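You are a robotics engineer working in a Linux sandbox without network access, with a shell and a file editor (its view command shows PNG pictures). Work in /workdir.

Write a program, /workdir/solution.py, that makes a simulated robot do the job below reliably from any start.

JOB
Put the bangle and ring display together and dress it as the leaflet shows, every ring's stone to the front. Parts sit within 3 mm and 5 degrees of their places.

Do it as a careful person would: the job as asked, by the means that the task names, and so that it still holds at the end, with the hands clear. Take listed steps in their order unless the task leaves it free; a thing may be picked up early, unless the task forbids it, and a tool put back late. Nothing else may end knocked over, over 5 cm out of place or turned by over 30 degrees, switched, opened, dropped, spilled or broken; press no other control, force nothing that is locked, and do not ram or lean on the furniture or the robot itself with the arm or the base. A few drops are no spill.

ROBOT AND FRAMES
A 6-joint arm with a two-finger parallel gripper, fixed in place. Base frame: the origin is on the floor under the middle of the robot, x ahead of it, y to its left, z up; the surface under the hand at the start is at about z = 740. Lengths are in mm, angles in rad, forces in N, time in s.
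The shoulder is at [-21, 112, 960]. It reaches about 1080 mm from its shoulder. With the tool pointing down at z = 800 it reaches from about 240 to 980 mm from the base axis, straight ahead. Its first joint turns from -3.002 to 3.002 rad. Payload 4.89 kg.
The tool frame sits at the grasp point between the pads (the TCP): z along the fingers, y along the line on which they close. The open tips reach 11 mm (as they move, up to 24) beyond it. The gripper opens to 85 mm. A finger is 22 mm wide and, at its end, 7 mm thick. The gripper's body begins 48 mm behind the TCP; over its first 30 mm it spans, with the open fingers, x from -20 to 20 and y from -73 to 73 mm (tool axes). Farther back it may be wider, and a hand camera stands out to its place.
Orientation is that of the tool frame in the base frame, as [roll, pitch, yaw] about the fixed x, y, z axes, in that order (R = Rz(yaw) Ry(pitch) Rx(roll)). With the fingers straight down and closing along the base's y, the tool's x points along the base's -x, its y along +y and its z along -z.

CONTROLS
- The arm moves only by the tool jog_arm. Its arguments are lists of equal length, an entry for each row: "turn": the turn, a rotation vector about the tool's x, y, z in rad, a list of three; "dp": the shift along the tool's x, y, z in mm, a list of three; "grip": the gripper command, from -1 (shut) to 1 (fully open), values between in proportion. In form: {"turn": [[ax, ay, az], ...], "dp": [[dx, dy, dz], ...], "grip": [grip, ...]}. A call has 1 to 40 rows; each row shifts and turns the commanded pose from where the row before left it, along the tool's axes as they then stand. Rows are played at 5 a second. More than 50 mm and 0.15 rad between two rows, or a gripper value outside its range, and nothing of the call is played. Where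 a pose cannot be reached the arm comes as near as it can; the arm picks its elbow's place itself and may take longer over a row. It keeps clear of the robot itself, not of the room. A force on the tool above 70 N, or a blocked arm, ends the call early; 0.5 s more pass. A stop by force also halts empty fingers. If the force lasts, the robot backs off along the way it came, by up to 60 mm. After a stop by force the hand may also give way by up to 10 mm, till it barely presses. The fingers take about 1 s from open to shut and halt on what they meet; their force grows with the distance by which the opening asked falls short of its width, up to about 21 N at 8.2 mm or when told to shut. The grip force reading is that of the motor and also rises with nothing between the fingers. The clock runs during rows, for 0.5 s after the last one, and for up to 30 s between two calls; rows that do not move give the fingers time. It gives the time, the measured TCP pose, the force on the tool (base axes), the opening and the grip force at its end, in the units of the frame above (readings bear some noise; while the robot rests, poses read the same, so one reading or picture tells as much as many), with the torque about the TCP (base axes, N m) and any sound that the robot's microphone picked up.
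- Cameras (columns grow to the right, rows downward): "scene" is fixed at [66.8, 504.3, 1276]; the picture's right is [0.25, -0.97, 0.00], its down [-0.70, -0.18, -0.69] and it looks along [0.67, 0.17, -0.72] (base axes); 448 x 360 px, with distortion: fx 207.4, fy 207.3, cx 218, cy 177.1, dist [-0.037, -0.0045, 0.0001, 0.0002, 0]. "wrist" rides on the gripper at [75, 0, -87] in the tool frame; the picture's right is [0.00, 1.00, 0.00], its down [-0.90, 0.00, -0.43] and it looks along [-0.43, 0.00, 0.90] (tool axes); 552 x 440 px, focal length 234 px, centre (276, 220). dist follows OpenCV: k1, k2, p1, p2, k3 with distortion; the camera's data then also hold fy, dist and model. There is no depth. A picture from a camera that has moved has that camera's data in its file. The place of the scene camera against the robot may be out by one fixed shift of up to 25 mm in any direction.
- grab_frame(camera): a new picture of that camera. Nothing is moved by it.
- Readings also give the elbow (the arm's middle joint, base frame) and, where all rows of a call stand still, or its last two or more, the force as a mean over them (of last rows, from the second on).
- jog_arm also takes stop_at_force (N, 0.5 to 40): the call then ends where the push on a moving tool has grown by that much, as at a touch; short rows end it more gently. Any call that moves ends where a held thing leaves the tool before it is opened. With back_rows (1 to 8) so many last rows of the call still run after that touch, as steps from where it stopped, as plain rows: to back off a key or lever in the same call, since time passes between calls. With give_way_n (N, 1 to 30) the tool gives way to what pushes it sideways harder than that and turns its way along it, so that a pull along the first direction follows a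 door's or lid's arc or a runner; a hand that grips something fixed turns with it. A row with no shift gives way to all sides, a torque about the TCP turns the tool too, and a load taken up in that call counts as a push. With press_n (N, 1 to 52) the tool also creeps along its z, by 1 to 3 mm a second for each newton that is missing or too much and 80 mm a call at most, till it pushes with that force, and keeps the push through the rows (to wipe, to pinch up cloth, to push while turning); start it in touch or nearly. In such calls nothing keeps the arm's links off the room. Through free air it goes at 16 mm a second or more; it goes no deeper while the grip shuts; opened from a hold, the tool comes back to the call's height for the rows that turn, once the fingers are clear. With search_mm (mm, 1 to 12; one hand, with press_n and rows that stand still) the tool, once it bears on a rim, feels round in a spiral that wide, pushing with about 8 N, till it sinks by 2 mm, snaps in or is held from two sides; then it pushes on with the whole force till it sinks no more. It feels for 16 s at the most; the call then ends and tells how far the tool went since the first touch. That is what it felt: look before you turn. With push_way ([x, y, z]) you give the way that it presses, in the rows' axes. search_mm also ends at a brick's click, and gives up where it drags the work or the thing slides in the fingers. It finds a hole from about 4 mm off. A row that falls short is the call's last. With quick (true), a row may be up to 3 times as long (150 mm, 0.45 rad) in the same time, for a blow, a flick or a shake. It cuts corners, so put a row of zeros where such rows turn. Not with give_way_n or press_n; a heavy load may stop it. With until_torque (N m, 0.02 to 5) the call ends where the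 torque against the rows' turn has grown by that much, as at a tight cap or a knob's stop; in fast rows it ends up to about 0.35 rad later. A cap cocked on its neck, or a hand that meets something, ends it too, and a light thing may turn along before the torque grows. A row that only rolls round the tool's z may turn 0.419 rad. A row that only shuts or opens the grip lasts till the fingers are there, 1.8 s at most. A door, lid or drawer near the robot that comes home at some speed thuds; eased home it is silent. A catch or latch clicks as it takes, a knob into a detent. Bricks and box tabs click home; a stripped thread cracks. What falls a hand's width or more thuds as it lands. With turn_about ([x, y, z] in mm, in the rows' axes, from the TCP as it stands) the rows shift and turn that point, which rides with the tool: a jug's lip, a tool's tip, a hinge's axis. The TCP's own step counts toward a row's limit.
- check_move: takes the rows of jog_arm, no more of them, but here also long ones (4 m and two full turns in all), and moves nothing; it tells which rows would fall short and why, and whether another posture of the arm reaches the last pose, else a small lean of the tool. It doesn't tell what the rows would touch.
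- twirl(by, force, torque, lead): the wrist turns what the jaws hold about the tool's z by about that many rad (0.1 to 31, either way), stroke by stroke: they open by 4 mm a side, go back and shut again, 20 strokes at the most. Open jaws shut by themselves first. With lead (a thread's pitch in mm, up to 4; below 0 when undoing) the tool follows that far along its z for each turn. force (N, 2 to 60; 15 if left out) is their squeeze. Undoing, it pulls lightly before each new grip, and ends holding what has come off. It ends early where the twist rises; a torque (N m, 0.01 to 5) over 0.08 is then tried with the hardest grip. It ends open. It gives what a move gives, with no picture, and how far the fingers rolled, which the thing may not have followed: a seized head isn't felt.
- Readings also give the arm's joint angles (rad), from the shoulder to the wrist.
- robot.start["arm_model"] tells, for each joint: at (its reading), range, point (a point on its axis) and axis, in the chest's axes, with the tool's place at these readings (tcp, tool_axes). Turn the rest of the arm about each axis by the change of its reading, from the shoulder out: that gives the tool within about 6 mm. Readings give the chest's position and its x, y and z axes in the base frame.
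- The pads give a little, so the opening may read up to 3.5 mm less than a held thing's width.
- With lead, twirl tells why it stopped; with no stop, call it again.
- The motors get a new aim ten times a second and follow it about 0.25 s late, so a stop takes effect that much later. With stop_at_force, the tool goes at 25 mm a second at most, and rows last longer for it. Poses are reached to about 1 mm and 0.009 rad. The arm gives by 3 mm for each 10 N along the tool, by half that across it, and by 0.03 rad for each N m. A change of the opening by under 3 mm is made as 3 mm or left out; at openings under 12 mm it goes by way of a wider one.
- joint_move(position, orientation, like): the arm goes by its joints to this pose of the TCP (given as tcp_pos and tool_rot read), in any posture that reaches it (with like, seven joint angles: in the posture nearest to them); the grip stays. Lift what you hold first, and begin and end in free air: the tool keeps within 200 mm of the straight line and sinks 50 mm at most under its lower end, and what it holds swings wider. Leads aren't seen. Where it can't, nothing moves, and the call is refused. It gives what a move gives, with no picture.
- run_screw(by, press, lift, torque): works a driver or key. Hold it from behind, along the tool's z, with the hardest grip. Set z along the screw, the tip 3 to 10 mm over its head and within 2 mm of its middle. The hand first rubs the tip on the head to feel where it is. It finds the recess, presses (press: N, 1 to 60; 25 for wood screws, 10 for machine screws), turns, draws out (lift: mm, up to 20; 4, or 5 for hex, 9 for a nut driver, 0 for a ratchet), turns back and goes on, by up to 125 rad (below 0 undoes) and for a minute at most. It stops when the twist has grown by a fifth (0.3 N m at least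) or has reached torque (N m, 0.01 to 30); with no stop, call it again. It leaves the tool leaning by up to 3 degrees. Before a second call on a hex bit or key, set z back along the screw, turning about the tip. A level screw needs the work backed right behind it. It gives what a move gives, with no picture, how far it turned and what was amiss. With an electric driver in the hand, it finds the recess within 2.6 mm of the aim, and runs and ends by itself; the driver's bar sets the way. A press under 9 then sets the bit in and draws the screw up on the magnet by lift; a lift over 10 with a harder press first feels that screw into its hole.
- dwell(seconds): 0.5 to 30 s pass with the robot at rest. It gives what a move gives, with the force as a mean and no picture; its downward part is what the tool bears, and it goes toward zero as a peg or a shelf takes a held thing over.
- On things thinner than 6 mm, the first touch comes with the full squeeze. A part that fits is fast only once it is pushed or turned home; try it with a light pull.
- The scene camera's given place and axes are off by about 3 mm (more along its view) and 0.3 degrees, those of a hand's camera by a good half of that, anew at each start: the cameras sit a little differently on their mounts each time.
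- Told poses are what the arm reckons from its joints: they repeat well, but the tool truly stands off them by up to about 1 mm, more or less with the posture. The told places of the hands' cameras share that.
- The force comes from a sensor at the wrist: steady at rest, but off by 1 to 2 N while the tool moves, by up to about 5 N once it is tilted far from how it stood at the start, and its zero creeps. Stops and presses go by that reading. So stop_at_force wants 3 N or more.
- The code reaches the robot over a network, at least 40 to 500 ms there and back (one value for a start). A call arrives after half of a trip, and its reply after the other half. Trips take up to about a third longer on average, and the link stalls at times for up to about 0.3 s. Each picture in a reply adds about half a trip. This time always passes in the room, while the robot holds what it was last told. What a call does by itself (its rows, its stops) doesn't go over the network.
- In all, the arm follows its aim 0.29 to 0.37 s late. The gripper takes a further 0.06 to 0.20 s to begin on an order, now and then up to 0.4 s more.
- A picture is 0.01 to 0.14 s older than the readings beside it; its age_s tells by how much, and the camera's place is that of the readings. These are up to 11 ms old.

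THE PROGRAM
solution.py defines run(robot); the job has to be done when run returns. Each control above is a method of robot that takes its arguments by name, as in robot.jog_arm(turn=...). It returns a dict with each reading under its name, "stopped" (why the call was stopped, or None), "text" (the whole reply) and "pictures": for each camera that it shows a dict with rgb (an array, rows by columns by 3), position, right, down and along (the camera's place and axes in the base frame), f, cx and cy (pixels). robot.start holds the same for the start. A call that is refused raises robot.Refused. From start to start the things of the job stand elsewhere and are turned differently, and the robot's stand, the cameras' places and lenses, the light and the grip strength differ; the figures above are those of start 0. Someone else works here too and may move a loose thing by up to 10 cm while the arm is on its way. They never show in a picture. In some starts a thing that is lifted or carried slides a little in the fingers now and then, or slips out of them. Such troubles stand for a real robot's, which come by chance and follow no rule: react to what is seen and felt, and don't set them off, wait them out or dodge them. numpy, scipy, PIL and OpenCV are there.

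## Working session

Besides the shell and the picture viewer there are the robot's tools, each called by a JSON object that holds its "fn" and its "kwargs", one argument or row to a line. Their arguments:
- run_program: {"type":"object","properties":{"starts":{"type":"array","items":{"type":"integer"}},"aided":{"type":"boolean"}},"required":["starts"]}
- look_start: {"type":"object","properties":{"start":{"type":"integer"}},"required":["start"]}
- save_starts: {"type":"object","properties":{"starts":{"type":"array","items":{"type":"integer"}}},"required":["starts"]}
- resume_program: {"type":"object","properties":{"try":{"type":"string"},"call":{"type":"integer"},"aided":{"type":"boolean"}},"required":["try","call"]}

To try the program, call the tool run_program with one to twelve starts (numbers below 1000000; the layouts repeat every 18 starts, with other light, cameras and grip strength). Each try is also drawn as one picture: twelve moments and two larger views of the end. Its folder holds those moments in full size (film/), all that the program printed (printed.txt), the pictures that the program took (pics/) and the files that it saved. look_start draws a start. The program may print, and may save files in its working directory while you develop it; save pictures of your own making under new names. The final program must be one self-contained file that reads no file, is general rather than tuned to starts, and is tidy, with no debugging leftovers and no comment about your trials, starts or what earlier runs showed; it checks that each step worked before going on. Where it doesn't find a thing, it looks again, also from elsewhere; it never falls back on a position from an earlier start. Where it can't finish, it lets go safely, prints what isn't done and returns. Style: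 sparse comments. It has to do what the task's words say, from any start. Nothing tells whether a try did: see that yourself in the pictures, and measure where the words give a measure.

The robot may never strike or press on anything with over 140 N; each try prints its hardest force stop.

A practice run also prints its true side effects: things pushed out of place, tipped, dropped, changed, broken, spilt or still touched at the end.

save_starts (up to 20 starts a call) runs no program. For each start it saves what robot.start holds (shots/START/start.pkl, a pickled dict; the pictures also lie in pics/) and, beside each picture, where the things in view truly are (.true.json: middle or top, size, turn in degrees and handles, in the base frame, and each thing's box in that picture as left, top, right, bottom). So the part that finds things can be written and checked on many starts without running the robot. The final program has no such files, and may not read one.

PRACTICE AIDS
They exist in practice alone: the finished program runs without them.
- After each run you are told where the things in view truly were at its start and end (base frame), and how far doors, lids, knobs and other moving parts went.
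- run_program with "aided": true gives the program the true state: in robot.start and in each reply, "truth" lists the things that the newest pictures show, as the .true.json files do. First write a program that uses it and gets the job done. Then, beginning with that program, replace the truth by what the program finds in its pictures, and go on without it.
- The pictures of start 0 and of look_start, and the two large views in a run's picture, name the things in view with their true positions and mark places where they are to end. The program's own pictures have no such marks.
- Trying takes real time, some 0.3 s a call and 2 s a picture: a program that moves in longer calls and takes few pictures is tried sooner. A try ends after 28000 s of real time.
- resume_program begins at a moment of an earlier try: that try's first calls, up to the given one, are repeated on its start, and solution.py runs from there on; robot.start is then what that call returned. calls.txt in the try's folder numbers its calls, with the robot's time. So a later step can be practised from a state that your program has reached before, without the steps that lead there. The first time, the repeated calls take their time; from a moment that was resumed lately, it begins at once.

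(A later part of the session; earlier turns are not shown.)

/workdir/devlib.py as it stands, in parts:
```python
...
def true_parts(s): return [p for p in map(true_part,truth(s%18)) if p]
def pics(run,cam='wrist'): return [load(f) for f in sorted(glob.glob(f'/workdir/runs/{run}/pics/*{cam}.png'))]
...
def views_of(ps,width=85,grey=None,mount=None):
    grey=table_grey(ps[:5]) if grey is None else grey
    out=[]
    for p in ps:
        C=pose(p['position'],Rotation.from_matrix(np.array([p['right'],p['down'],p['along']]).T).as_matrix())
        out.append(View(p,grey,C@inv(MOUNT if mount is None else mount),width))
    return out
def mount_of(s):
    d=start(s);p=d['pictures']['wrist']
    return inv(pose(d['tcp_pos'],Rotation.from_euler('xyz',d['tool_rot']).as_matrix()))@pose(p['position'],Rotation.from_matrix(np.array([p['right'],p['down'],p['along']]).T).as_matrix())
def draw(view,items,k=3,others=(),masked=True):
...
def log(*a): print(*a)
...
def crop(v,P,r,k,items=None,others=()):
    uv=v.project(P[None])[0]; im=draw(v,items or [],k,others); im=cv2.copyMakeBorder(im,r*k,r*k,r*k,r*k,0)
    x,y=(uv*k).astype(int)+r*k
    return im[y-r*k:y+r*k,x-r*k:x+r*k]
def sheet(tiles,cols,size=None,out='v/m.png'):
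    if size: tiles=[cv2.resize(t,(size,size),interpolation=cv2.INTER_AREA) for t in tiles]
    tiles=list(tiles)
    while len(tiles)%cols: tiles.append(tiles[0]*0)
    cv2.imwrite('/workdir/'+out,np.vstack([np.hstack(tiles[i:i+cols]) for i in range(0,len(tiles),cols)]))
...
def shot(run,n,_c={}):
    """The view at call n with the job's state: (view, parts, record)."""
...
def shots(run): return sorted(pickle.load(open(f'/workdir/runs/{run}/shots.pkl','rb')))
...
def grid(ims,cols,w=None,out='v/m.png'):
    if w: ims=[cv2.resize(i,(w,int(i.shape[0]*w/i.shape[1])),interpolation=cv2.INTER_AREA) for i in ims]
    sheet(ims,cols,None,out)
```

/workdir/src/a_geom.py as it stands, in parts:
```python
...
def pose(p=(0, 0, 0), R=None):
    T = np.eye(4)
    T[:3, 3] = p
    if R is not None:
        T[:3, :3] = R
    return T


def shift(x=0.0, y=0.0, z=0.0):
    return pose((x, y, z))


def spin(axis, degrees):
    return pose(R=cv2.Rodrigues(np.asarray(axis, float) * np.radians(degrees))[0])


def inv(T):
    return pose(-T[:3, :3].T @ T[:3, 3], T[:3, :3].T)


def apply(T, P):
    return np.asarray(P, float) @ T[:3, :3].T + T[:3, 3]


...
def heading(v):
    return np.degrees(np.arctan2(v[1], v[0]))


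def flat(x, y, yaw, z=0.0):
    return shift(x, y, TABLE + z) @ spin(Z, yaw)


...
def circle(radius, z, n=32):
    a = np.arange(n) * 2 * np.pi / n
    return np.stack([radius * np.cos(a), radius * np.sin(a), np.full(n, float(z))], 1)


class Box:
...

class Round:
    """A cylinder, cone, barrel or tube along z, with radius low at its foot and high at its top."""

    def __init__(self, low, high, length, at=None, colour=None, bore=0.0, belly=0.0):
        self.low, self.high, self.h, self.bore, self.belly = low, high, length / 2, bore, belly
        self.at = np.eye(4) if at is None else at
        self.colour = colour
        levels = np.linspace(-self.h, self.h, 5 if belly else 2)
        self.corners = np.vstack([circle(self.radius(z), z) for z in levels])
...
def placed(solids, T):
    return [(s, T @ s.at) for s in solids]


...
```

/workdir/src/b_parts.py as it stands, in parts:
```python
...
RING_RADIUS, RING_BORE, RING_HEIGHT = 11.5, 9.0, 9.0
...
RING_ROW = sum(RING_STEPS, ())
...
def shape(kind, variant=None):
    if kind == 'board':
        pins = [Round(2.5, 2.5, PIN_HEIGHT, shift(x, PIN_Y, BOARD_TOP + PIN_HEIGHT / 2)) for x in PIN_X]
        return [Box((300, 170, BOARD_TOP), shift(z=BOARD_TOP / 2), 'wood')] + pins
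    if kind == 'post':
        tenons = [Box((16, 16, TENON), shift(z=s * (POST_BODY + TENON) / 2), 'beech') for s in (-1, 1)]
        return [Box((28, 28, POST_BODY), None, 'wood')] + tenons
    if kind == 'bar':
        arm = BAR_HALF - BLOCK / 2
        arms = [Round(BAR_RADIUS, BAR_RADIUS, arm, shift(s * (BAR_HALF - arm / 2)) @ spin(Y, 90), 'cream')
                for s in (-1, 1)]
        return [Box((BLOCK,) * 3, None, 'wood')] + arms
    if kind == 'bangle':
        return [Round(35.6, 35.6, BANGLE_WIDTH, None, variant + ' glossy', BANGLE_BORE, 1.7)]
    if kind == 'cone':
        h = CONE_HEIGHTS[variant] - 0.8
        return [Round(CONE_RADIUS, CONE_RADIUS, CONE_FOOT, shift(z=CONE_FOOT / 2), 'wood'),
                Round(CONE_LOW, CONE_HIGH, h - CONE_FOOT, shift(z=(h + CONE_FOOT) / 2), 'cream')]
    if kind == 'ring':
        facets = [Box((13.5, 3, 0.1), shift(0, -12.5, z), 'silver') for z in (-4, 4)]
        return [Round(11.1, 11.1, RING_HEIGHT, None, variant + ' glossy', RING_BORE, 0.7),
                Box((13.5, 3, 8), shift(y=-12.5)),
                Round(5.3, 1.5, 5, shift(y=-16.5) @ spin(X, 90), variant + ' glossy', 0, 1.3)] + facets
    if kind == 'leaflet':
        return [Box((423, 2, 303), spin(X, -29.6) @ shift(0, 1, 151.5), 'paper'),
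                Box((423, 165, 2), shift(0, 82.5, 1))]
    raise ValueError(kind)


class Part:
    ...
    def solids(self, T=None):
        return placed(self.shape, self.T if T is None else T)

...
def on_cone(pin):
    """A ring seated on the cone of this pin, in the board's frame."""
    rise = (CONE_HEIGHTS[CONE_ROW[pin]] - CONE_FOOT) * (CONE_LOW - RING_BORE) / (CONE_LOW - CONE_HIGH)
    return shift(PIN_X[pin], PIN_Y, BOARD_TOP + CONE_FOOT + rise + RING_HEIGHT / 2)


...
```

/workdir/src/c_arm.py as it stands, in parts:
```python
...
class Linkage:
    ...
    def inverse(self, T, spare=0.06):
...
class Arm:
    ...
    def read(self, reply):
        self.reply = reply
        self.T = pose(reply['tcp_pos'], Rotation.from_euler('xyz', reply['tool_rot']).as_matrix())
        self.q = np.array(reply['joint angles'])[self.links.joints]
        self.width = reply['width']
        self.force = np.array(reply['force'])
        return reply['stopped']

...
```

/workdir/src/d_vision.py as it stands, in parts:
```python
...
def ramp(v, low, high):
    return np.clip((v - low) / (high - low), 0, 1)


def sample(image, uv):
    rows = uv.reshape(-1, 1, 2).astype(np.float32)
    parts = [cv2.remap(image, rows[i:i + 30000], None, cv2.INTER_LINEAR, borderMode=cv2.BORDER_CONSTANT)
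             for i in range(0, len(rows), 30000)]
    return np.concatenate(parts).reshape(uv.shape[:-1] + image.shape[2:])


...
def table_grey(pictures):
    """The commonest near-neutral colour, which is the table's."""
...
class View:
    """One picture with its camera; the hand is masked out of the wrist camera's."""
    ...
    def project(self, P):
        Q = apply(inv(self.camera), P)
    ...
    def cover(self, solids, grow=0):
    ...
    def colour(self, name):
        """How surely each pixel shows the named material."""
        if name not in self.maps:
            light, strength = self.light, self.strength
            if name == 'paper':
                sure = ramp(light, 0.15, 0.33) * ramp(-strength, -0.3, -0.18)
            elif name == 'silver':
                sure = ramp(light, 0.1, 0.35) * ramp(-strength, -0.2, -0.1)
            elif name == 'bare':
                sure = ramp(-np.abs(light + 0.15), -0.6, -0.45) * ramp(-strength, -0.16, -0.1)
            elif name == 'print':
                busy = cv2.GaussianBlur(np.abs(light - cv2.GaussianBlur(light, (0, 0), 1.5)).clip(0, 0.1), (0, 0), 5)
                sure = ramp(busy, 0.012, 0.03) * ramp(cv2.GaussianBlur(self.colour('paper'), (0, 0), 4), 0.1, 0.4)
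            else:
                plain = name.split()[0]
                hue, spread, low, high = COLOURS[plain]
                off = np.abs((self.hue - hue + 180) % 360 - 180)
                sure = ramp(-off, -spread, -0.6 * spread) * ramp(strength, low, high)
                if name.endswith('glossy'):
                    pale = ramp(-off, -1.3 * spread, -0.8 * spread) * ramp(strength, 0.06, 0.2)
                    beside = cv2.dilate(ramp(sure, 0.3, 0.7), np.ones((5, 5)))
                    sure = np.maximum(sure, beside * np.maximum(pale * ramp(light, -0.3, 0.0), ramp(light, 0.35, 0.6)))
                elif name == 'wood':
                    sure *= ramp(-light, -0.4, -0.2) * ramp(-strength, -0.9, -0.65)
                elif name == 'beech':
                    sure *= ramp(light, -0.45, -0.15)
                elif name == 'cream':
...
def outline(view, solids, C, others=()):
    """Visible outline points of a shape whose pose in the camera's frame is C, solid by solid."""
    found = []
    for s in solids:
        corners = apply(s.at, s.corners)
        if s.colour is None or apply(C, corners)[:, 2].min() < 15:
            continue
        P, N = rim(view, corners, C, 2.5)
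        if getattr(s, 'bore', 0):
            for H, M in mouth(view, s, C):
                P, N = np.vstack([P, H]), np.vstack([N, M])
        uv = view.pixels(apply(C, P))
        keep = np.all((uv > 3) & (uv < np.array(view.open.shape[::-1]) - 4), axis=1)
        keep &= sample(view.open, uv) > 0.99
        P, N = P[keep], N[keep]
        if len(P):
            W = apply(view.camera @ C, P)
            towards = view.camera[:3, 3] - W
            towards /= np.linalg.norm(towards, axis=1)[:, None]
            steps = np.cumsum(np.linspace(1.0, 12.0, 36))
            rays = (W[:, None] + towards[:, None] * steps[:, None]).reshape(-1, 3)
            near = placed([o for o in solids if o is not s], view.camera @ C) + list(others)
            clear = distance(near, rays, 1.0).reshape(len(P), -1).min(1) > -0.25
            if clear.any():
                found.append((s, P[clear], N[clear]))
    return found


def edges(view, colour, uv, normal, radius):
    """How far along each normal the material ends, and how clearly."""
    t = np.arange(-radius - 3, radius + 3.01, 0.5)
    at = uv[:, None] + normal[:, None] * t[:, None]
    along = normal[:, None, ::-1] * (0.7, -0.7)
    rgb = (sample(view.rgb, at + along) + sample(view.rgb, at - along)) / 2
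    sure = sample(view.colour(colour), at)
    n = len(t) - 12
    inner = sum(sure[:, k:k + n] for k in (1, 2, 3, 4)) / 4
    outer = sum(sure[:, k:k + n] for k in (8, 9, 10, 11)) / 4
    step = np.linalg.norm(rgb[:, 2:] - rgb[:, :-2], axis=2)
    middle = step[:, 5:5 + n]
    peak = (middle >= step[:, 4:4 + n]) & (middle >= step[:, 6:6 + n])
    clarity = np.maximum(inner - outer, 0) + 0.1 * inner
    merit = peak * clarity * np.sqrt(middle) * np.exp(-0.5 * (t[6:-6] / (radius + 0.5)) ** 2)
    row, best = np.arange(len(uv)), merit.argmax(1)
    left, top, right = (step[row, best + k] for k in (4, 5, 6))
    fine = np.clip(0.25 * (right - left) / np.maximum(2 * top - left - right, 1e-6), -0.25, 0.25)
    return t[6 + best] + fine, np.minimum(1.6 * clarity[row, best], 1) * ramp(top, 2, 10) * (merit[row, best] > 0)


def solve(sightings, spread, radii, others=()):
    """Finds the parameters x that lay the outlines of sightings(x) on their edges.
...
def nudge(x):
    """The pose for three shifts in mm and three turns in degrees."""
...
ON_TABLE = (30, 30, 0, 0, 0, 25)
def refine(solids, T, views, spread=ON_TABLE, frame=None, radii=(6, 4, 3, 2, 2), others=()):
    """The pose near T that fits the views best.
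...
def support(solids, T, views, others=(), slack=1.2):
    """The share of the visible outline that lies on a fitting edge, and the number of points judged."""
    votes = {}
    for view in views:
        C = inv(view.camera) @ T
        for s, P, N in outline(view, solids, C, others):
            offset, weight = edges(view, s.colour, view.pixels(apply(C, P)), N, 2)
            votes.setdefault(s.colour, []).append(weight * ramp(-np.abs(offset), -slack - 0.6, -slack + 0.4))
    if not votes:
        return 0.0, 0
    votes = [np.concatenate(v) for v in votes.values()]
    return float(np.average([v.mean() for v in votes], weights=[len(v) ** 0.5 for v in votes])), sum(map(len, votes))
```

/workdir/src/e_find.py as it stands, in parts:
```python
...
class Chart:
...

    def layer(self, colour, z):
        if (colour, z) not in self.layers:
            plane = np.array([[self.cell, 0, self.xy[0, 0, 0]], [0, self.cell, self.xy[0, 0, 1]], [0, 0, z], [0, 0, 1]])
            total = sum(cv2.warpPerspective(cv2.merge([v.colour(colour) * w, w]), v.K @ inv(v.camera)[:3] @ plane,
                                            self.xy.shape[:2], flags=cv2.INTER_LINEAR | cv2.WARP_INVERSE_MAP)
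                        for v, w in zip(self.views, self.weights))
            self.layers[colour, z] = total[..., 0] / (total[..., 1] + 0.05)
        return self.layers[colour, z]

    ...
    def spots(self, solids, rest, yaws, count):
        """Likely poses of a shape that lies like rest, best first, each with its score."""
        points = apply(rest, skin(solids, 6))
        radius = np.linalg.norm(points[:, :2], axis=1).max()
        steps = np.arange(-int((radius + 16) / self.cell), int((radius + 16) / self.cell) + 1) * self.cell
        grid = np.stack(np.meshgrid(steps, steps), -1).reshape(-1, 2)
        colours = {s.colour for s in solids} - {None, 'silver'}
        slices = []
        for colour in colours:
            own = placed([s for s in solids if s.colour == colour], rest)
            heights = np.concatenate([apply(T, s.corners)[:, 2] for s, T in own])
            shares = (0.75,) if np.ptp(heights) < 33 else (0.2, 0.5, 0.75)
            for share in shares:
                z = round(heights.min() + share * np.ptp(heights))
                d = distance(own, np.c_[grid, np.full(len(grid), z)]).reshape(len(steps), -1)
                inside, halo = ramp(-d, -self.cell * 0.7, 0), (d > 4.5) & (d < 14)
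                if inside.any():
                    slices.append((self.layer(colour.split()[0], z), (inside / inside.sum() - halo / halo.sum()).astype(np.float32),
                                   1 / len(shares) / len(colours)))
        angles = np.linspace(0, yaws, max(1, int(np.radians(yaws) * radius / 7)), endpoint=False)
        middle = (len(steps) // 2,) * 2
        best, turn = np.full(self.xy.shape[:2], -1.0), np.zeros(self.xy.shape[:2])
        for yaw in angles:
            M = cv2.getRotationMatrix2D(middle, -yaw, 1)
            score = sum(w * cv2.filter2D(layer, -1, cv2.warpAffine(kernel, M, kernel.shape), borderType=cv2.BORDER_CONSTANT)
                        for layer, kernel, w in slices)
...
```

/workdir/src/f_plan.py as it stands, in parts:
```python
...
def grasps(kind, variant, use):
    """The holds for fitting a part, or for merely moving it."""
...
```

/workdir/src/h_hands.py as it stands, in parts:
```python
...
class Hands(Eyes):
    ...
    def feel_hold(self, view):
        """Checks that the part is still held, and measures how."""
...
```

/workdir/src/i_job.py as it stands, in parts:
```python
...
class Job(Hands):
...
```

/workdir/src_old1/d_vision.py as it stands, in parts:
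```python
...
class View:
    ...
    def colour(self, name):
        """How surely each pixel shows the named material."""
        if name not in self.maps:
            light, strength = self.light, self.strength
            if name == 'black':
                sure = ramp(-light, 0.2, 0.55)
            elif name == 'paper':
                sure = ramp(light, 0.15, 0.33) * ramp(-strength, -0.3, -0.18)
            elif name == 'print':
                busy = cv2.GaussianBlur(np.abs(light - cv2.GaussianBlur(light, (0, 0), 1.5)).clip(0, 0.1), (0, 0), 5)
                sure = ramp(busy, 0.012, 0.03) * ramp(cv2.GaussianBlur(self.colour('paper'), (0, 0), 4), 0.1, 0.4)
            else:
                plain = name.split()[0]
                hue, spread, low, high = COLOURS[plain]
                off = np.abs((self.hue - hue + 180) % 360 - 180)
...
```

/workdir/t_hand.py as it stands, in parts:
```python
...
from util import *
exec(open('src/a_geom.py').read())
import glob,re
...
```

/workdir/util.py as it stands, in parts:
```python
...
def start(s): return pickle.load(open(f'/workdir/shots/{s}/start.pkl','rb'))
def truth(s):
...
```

View /workdir/v/m.png

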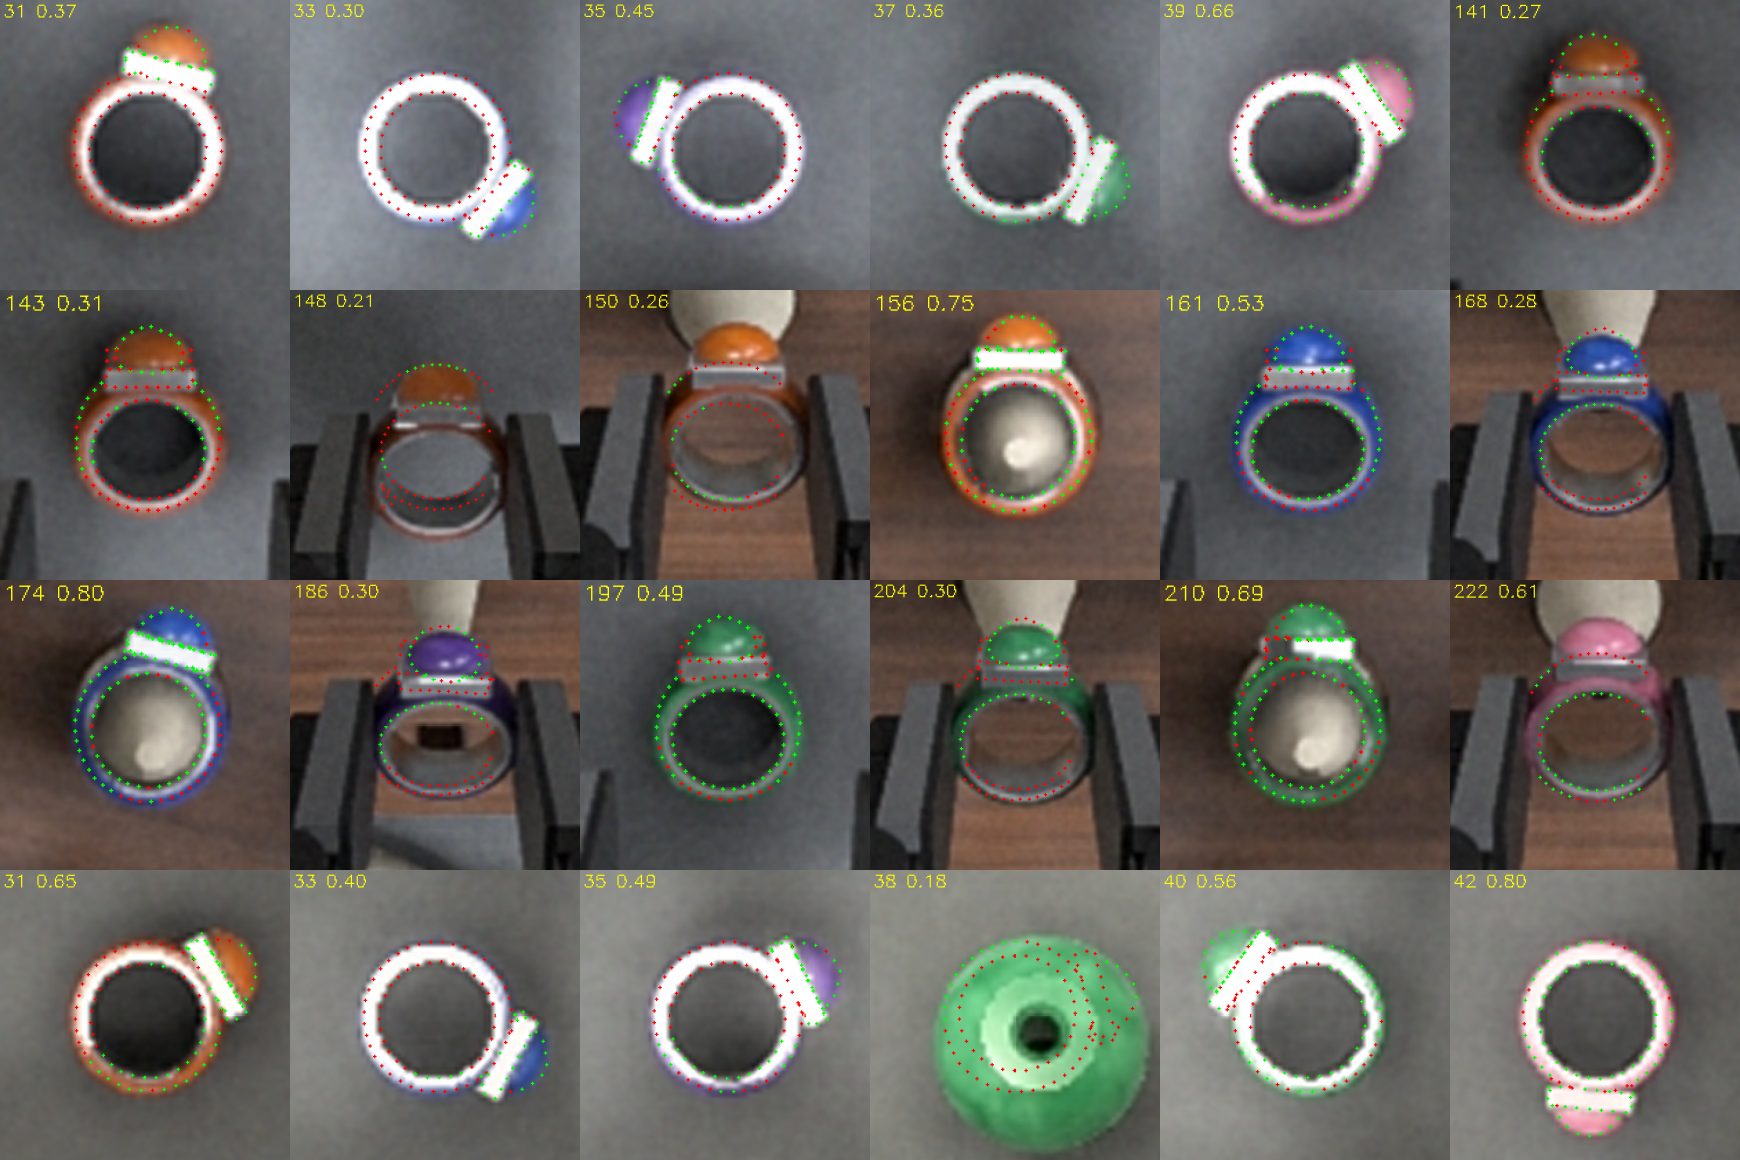

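```bash
cd /workdir && cat > ed.py <<'EOF'
def sub(f,a,b):
    f='/workdir/'+f; s=open(f).read(); assert s.count(a)==1,(f,a,s.count(a)); open(f,'w').write(s.replace(a,b))
def swap(f,a,b,new):
    """replaces the text from a up to (not including) b"""
    f='/workdir/'+f; s=open(f).read(); i=s.index(a); j=s.index(b,i+1) if b else len(s); open(f,'w').write(s[:i]+new+s[j:])
EOF
python - <<'EOF'
from ed import *
sub('src/a_geom.py','''class Round:''','''class Dome(Box):
    """Half an egg with these semi-axes, bulging towards -y."""

    def __init__(self, axes, at, colour):
        super().__init__(2 * np.array(axes), at, colour)
        hoops = np.vstack([circle(np.cos(a), -np.sin(a), 20) for a in np.linspace(0, 1.4, 6)])
        self.corners = hoops[:, (0, 2, 1)] * self.half

    def distance(self, P):
        return np.maximum((np.linalg.norm(P / self.half, axis=-1) - 1) * self.half.min(), P[..., 1])

    def skin(self, step):
        return self.corners[::7]


class Round:''')
swap('src/b_parts.py',"        facets = [","    if kind == 'leaflet'","""        facets = [Box((13.5, 3, 0.1), shift(0, -12.5, z), 'silver shiny') for z in (-4.3, 4.3)]
        return [Round(11.1, 11.1, RING_HEIGHT, None, variant + ' shiny', RING_BORE, 0.7),
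                Box((13.5, 3, 8.6), shift(y=-12.5)), Dome((5.7, 5, 3.8), shift(y=-14), variant + ' glossy')] + facets
""")
sub('src/b_parts.py',"CONE_FOOT + rise + RING_HEIGHT / 2)","CONE_FOOT + rise + RING_HEIGHT / 2 - 1.2)")
sub('src/e_find.py',"colours = {s.colour for s in solids} - {None, 'silver'}","colours = {s.colour.split()[0] for s in solids if s.colour} - {'silver'}")
sub('src/e_find.py',"[s for s in solids if s.colour == colour]","[s for s in solids if s.colour and s.colour.startswith(colour)]")
sub('src/e_find.py',"colour.split()[0], z)","colour, z)")
f='src/d_vision.py'
sub(f,"elif name == 'silver':","elif name.startswith('silver'):")
sub(f,"if name.endswith('glossy'):","if name != plain:")
sub(f,"""            clear = distance(near, rays, 1.0).reshape(len(P), -1).min(1) > -0.25
""","""            clear = distance(near, rays, 1.0).reshape(len(P), -1).min(1) > -0.25
            if s.colour in ('wood', 'cream'):
                alike = view.cover([(o, T) for o, T in near if o.colour == s.colour])
                clear &= sample(alike, uv[keep] + 2.5 * N) == 0
""")
sub(f,"""    rgb = (sample(view.rgb, at + along) + sample(view.rgb, at - along)) / 2
""","""    one, other = sample(view.rgb, at + along), sample(view.rgb, at - along)
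    rgb = (one + other) / 2
""")
sub(f,"""    clarity = np.maximum(inner - outer, 0) + 0.1 * inner
""","""    clarity = np.maximum(inner - outer, 0) + 0.1 * inner
    if colour.endswith('shiny'):
        # Glints hide the colour, so any crisp edge that runs the right way counts.
        clarity = np.maximum(clarity, 0.6 * ramp(middle - np.linalg.norm(one - other, axis=2)[:, 6:-6], 2, 10))
""")
EOF
cat > t_ring2.py <<'EOF'
from devlib import *
import sys
np.set_printoptions(suppress=True,linewidth=200,precision=2)
def fit(p,T,v,others):
    band=max((refine(p.shape[:1],pose(d)@T,[v],(30,30,0,0,0,0),None,(5,3,2)) for d in [(0,0,0)]+list(circle(3,0,4))),key=lambda T:support(p.shape[:1],T,[v],others)[0])
    g=sorted([band@spin(Z,a) for a in range(0,360,12)],key=lambda T:-support(p.shape,T,[v],others,2.0)[0])[:2]
    T=max((refine(p.shape,T,[v],ON_TABLE,None,(3,2,2),others) for T in g),key=lambda T:support(p.shape,T,[v],others)[0])
    return T,support(p.shape,T,[v],others)[0],[support([s],T,[v],list(others)+placed([o for o in p.shape if o is not s],T))[0] for s in (p.shape[0],p.shape[2])]
rng=np.random.default_rng(0); R=[];Neg=[]
for run in sys.argv[1:]:
    for n in shots(run)[8:]:
        v,ps,r=shot(run,n)
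        for p in ps[13:]:
            t=[t for t in r['truth'] or [] if t['name']==p.variant+' enamel ring' and t['centre'][2]<746]
            if not t: continue
            T0=flat(*t[0]['centre'][:2],t[0]['yaw'],4.5)@shift(y=3.9); d=np.linalg.norm(v.camera[:3,3]-T0[:3,3])
            others=[s for q in ps[1:] if q is not p and q.T is not None for s in q.solids()]
            if d>200 or support(p.shape,T0,[v],others)[1]<45: continue
            T,sh,parts=fit(p,pose(np.r_[rng.normal(0,2,2),0])@T0@spin(Z,rng.uniform(0,360)),v,others)
            E=inv(T0)@T; R.append([n,d,sh,*parts,*E[:2,3],heading(E[:3,0])])
            if abs(R[-1][-1])>3 or sh<.55: print(run,p,np.array(R[-1]))
            w=Part('ring',RING_ROW[(p.pin+rng.integers(1,5))%5]); a=fit(w,T0,v,others); b=fit(p,pose((30,10,0))@T0,v,others); Neg.append([a[1],a[2][1],b[1],b[2][1]])
R=np.array(R);print(len(R));print(np.percentile(R[:,2:],[0,5,50,95,100],axis=0));print(np.percentile(Neg,[50,90,100],axis=0))
v,ps,r=shot('012_start5',38); print(fit(ps[16],ps[16].T,v,[])[1:])
EOF
time python t_ring2.py 012_start3 012_start5
```

```text
012_start3 green ring [ 37.   173.63   0.52   0.49   0.71   1.28  -2.77 -11.56]
30
[[  0.52   0.49   0.66  -1.65  -2.77 -11.56]
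 [  0.81   0.79   0.67  -1.4   -1.68  -1.19]
 [  0.88   0.92   0.89  -0.43  -0.02  -0.32]
 [  0.93   0.96   0.98   0.51   1.28   1.01]
 [  0.94   0.97   0.98   1.28   1.56   1.08]]
[[0.66 0.   0.13 0.12]
 [0.74 0.   0.21 0.44]
 [0.76 0.   0.23 0.6 ]]
(0.4911975761954347, [0.5368343771714741, 0.36907531507313257])
real	0m20.047s
user	0m20.086s
sys	0m0.076s
```

```bash
cd /workdir && python - <<'EOF'
from ed import *
sub('src/d_vision.py',"""    votes = [np.concatenate(v) for v in votes.values()]
    return float(np.average([v.mean() for v in votes], weights=[len(v) ** 0.5 for v in votes])), sum(map(len, votes))""","""    votes = [np.concatenate(v) for v in votes.values()]
    mean = np.average([np.log(v.mean() + 0.04) for v in votes], weights=[len(v) ** 0.5 for v in votes])
    return float(np.exp(mean) - 0.04), sum(map(len, votes))""")
EOF
cat > t_hold.py <<'EOF'
from devlib import *
import devlib,sys
np.set_printoptions(suppress=True,linewidth=200,precision=2)
class Fake:
    def __init__(s,n): s.start=start(n%18); s.Refused=ValueError
def job(run,n):
    v,ps,r=shot(run,n); J=Job(Fake(int(run.split('start')[1])))
    for p,q in zip(J.room.parts,ps): p.T,p.mounted=q.T,q.mounted
    J.arm.T=r['tool']; J.arm.width=r['width']; J.fix=r['fix']; J.arm.q=J.arm.links.inverse(r['tool'],-1); J.arm.mount=inv(v.tool)@v.told
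    if r['held'] is not None:
        J.held=J.room.parts[r['held']]; J.held.T=None; J.hold=r['hold']; J.grasp=grasps(J.held.kind,J.held.variant,'fit')[0]
    return J,v,r
if __name__=='__main__':
  tiles=[]
  for run in sys.argv[2:]:
    for n in shots(run):
        J,v,r=job(run,n)
        if J.held is None or J.held.kind!=sys.argv[1]: continue
        print(n,end='');J.feel_hold(v); T=J.arm.T@J.hold
        t=[t for t in r['truth'] or [] if t['name']==J.held.variant+' enamel ring']
        if t: print('      yaw err',round((heading(T[:3,1])-90-t[0]['yaw']+180)%360-180,1),t[0].get('tilt'))
        tiles.append(crop(v,T[:3,3],45,3,[(J.held.shape,T)],J.room.solids()))
  sheet(tiles[:18],6,270)
EOF
python t_hold.py ring 012_start3
```

```text
148 hold orange ring w 23.1 [0.65 0.61] [-1.18 -0.09 -0.74] [0.02 0.8  0.46]
      yaw err -0.4 0
150 hold orange ring w 23.1 [0.66 0.66] [-1.04 -0.12 -0.65] [-0.    0.74  4.36]
      yaw err -4.1 0
166 hold blue ring w 23.1 [0.68 0.68] [ 0.1  -0.01  0.06] [-0.05  0.49  3.27]
      yaw err -4.8 0
168 hold blue ring w 23.1 [0.71 0.7 ] [-0.37  0.16 -0.23] [-0.03  1.16  2.47]
      yaw err -3.3 0
184 hold purple ring w 23.1 [0.68 0.7 ] [-0.31 -0.01 -0.2 ] [-0.    0.36 -1.14]
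      yaw err 1.0 0
186 hold purple ring w 23.1 [0.74 0.73] [-1.03 -0.04 -0.64] [-0.02 -0.33  4.13]
      yaw err -4.3 0
202 hold green ring w 23.1 [0.69 0.69] [0.21 0.   0.13] [ 0.03 -0.19  2.44]
      yaw err -2.7 0
204 hold green ring w 23.1 [0.73 0.73] [-0.11  0.07 -0.07] [ 0.03 -0.14  2.46]
      yaw err -3.3 0
220 hold pink ring w 23.1 [0.66 0.63] [ 0.   -0.04  0.  ] [0.   2.03 4.22]
      yaw err -4.6 0
222 hold pink ring w 23.1 [0.77 0.76] [0.24 0.2  0.15] [0.02 1.47 2.95]
```

View /workdir/v/m.png

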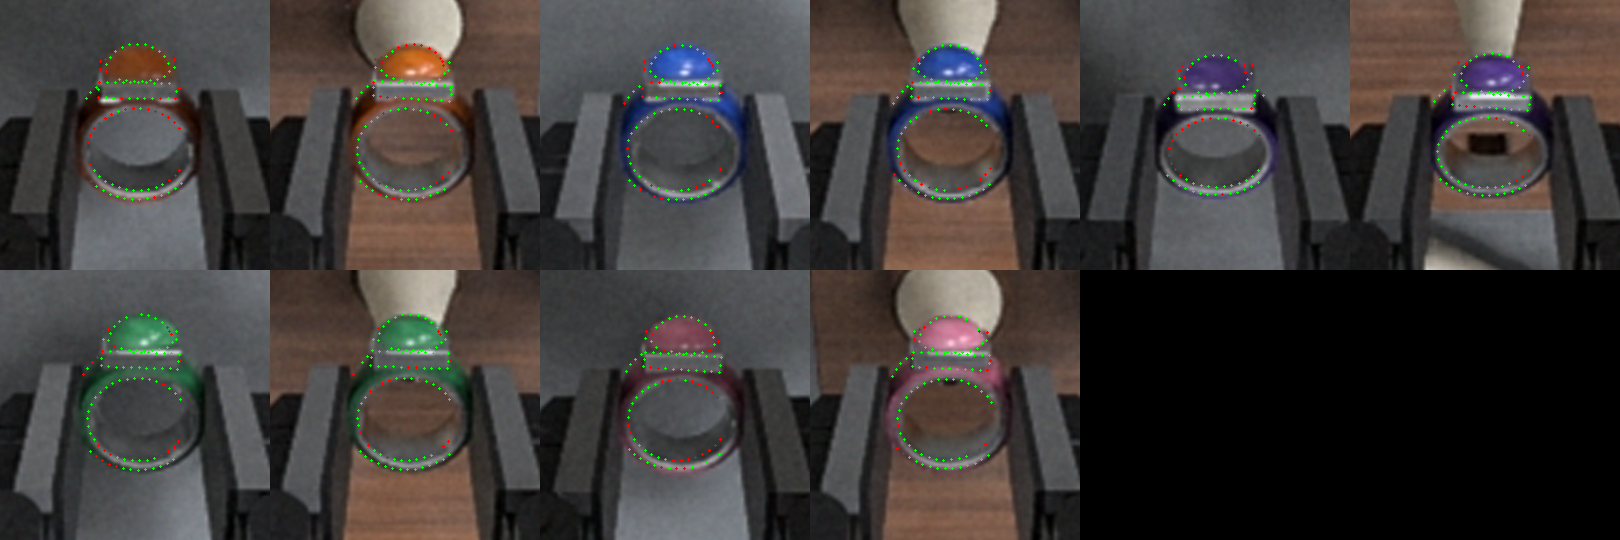

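```bash
cd /workdir && cat > t_cal.py <<'EOF'
from devlib import *
np.set_printoptions(suppress=True,linewidth=200,precision=2)
print({tuple(sorted({t['centre'][2] for t in truth(s) if 'post' in t['name'] or 'board' in t['name']})) for s in range(18)})
runs=sorted(os.path.basename(r) for r in glob.glob('runs/007*')+glob.glob('runs/011*')+glob.glob('runs/012*'))
for run in runs:
    s=int(run.split('start')[1]); ps=pics(run)[:9]; V=views_of(ps,85,table_grey(ps[1:5]),mount_of(s))[1:9]
    parts=true_parts(s); b=parts[0]; others=[q for p in parts[1:] for q in p.solids()]
    def S(x): return np.diag([1-x[9]/150,1-x[10]/85,1,1])
    mv=lambda x:b.T@nudge(np.array([x[0],x[1],0,0,0,x[2]]))
    x0=solve(lambda x:[(v,b.shape,inv(v.told@nudge(x[3:9]))@mv(x)) for v in V],(10,10,10,2.5,2.5,2.5,.25,.25,.25),(5,3,2,2),others)
    x=solve(lambda x:[(v,b.shape,inv(v.told@nudge(x[3:9]))@mv(x)@S(x)) for v in V],(10,10,10,2.5,2.5,2.5,.25,.25,.25,2,2),(5,3,2,2),others)
    print(run,x0[3:],x[3:])
tiles=[]
for run in ('012_start3','012_start5','011_start2'):
    s=int(run.split('start')[1]); ps=pics(run)[:9]; V=views_of(ps,85,table_grey(ps[1:5]),mount_of(s))[1:9]
    v=V[0]; rgb=np.median([v.rgb for v in V],axis=0); k=5
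    im=cv2.resize((rgb[:,:,::-1]*1.8).clip(0,255).astype(np.uint8),None,fx=k,fy=k,interpolation=cv2.INTER_CUBIC)
    for sg in (1,-1):
        P=np.array([(x,sg*y,z) for x in (-11,11) for y in (42.5,49.5) for z in (11,-27)]); uv=(v.project(apply(v.tool,P))+.5)*k-.5
        for q in uv: cv2.circle(im,tuple(q.round().astype(int).tolist()),2,(0,255,255),-1)
    tiles.append(np.hstack([im[220*k:320*k,130*k:225*k],im[220*k:320*k,327*k:422*k]]))
grid(tiles,2,800)
EOF
python t_cal.py
```

```text
{(754.0, 761.0)}
007_start0 [-1.45  0.72 -3.05 -0.    0.05  0.08] [-1.28  0.45 -1.52  0.04  0.02  0.08  0.84  0.65]
007_start10 [-1.18  0.06 -4.19  0.14  0.21  0.08] [-1.08 -0.76 -1.37  0.15  0.17  0.1   1.73  0.91]
007_start12 [ 0.51  1.64 -2.61  0.17  0.13 -0.36] [ 0.53 -0.28  0.44 -0.    0.11 -0.31  1.84  1.09]
007_start13 [ 0.35  0.59  1.25 -0.1  -0.    0.07] [ 0.29  0.78  2.01 -0.02  0.    0.12  0.46  0.27]
007_start17 [ 1.9   1.82  2.3   0.19  0.16 -0.18] [ 1.84  1.29  5.05  0.25  0.2  -0.25  1.59  0.98]
007_start4 [ 1.18  1.98  1.44  0.32 -0.   -0.18] [ 1.21 -0.34  4.75  0.11 -0.04 -0.07  1.92  1.15]
007_start5 [ 0.1   2.51 -4.38 -0.23  0.09  0.14] [-0.02  2.37 -2.84 -0.16  0.11  0.13  0.82  0.67]
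007_start7 [-0.79  1.68  2.52 -0.07 -0.04 -0.  ] [-0.81  1.5   3.69 -0.03 -0.02 -0.03  0.67  0.47]
011_start1 [ 1.26  0.83 -1.4   0.36  0.06  0.07] [0.78 0.24 1.65 0.35 0.13 0.1  1.94 0.84]
011_start2 [0.08 2.52 1.89 0.21 0.02 0.23] [0.21 1.66 4.68 0.14 0.01 0.19 1.77 0.8 ]
012_start3 [-0.61  2.99 -2.41  0.15 -0.03  0.08] [-0.7   2.29  0.75  0.12 -0.01  0.12  1.82  1.02]
012_start5 [ 0.4   2.04 -4.15 -0.27  0.06 -0.09] [ 0.17  2.15 -3.09 -0.22  0.1  -0.11  0.54  0.74]
```

View /workdir/v/m.png

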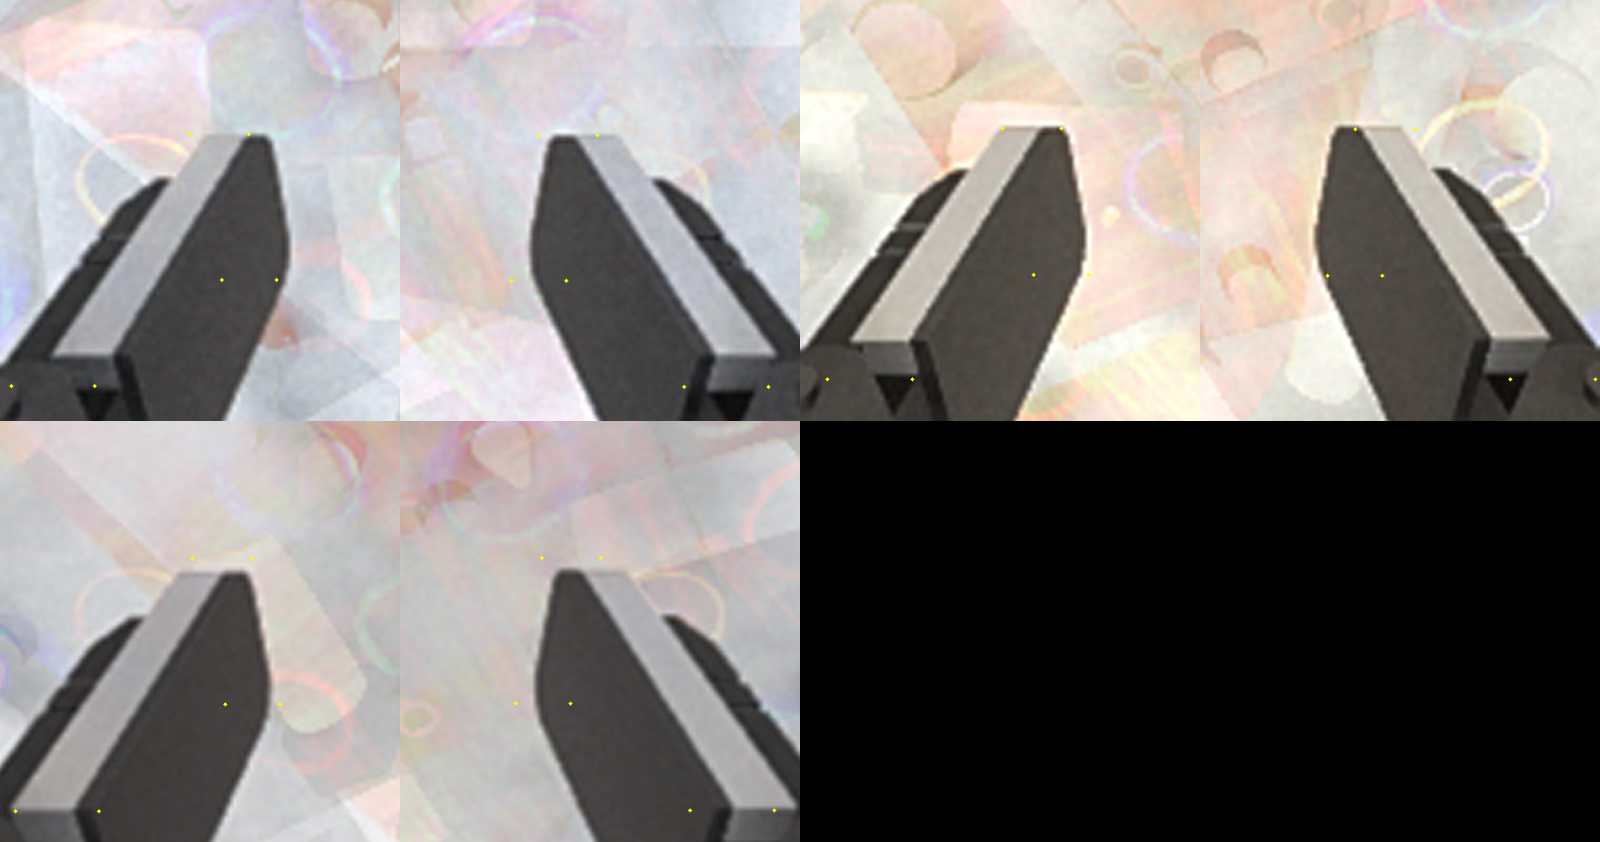

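```bash
cd /workdir && python - <<'EOF'
from ed import *
sub('src/d_vision.py',"""            if name == 'paper':""","""            if name == 'black':
                sure = ramp(-light, 0.35, 0.7)
            elif name == 'paper':""")
EOF
cat > t_cal2.py <<'EOF'
from devlib import *
np.set_printoptions(suppress=True,linewidth=200,precision=2)
R=[]
for s in range(18):
    d=start(s); p=d['pictures']['wrist']; v=View(p,table_grey([p])); tool=pose(d['tcp_pos'],Rotation.from_euler('xyz',d['tool_rot']).as_matrix())
    pads=[Box((22,1.2,26),shift(0,y*43.1,-2),'black') for y in (-1,1)]
    x=solve(lambda x:[(v,pads,inv(v.told@nudge(x))@tool)],(4,4,4,0,0,.5),(7,5,3,2,2))
    v.camera=v.told@nudge(x); R.append([*x,*support(pads,tool,[v]),d['width']])
R=np.array(R);print(R[:,[0,1,2,5,6,8]].T);print(R.mean(0),R.std(0))
im=draw(v,[(pads,tool)],4);cv2.imwrite('v/m.png',im[220*4:330*4,130*4:420*4])
EOF
python t_cal2.py
```

```text
[[-1.14  1.73 -0.62 -2.01  0.89  0.99  0.46 -0.45 -1.99 -0.03 -0.65  2.76  1.36  1.33  0.49  0.86 -0.96  1.79]
 [-0.11 -0.91  1.22  2.04  0.45  1.96 -0.51  1.81 -3.42  0.55 -1.03 -0.18 -0.38  0.48  4.91 -0.45  1.49  1.66]
 [-1.46  0.76  3.55 -0.7   3.92 -3.2   1.78  3.91  2.38 -0.73 -3.16  2.41 -1.34  3.06  0.71  0.32  1.85  3.76]
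 [ 0.11 -0.02  0.12  0.06 -0.07  0.15  0.15  0.06  0.79 -0.1  -0.01  0.18 -0.09  0.04 -0.09 -0.2   0.07  0.07]
 [ 0.68  0.62  0.65  0.68  0.63  0.64  0.69  0.68  0.37  0.66  0.69  0.69  0.7   0.68  0.66  0.67  0.69  0.68]
 [85.1  85.3  85.2  85.1  85.3  85.2  85.2  85.   85.3  85.2  85.   85.3  85.3  85.1  85.2  85.2  85.3  85.3 ]]
[  0.27   0.53   0.99   0.     0.     0.07   0.65 134.78  85.2 ] [1.3  1.69 2.28 0.   0.   0.2  0.07 3.6  0.1 ]
```

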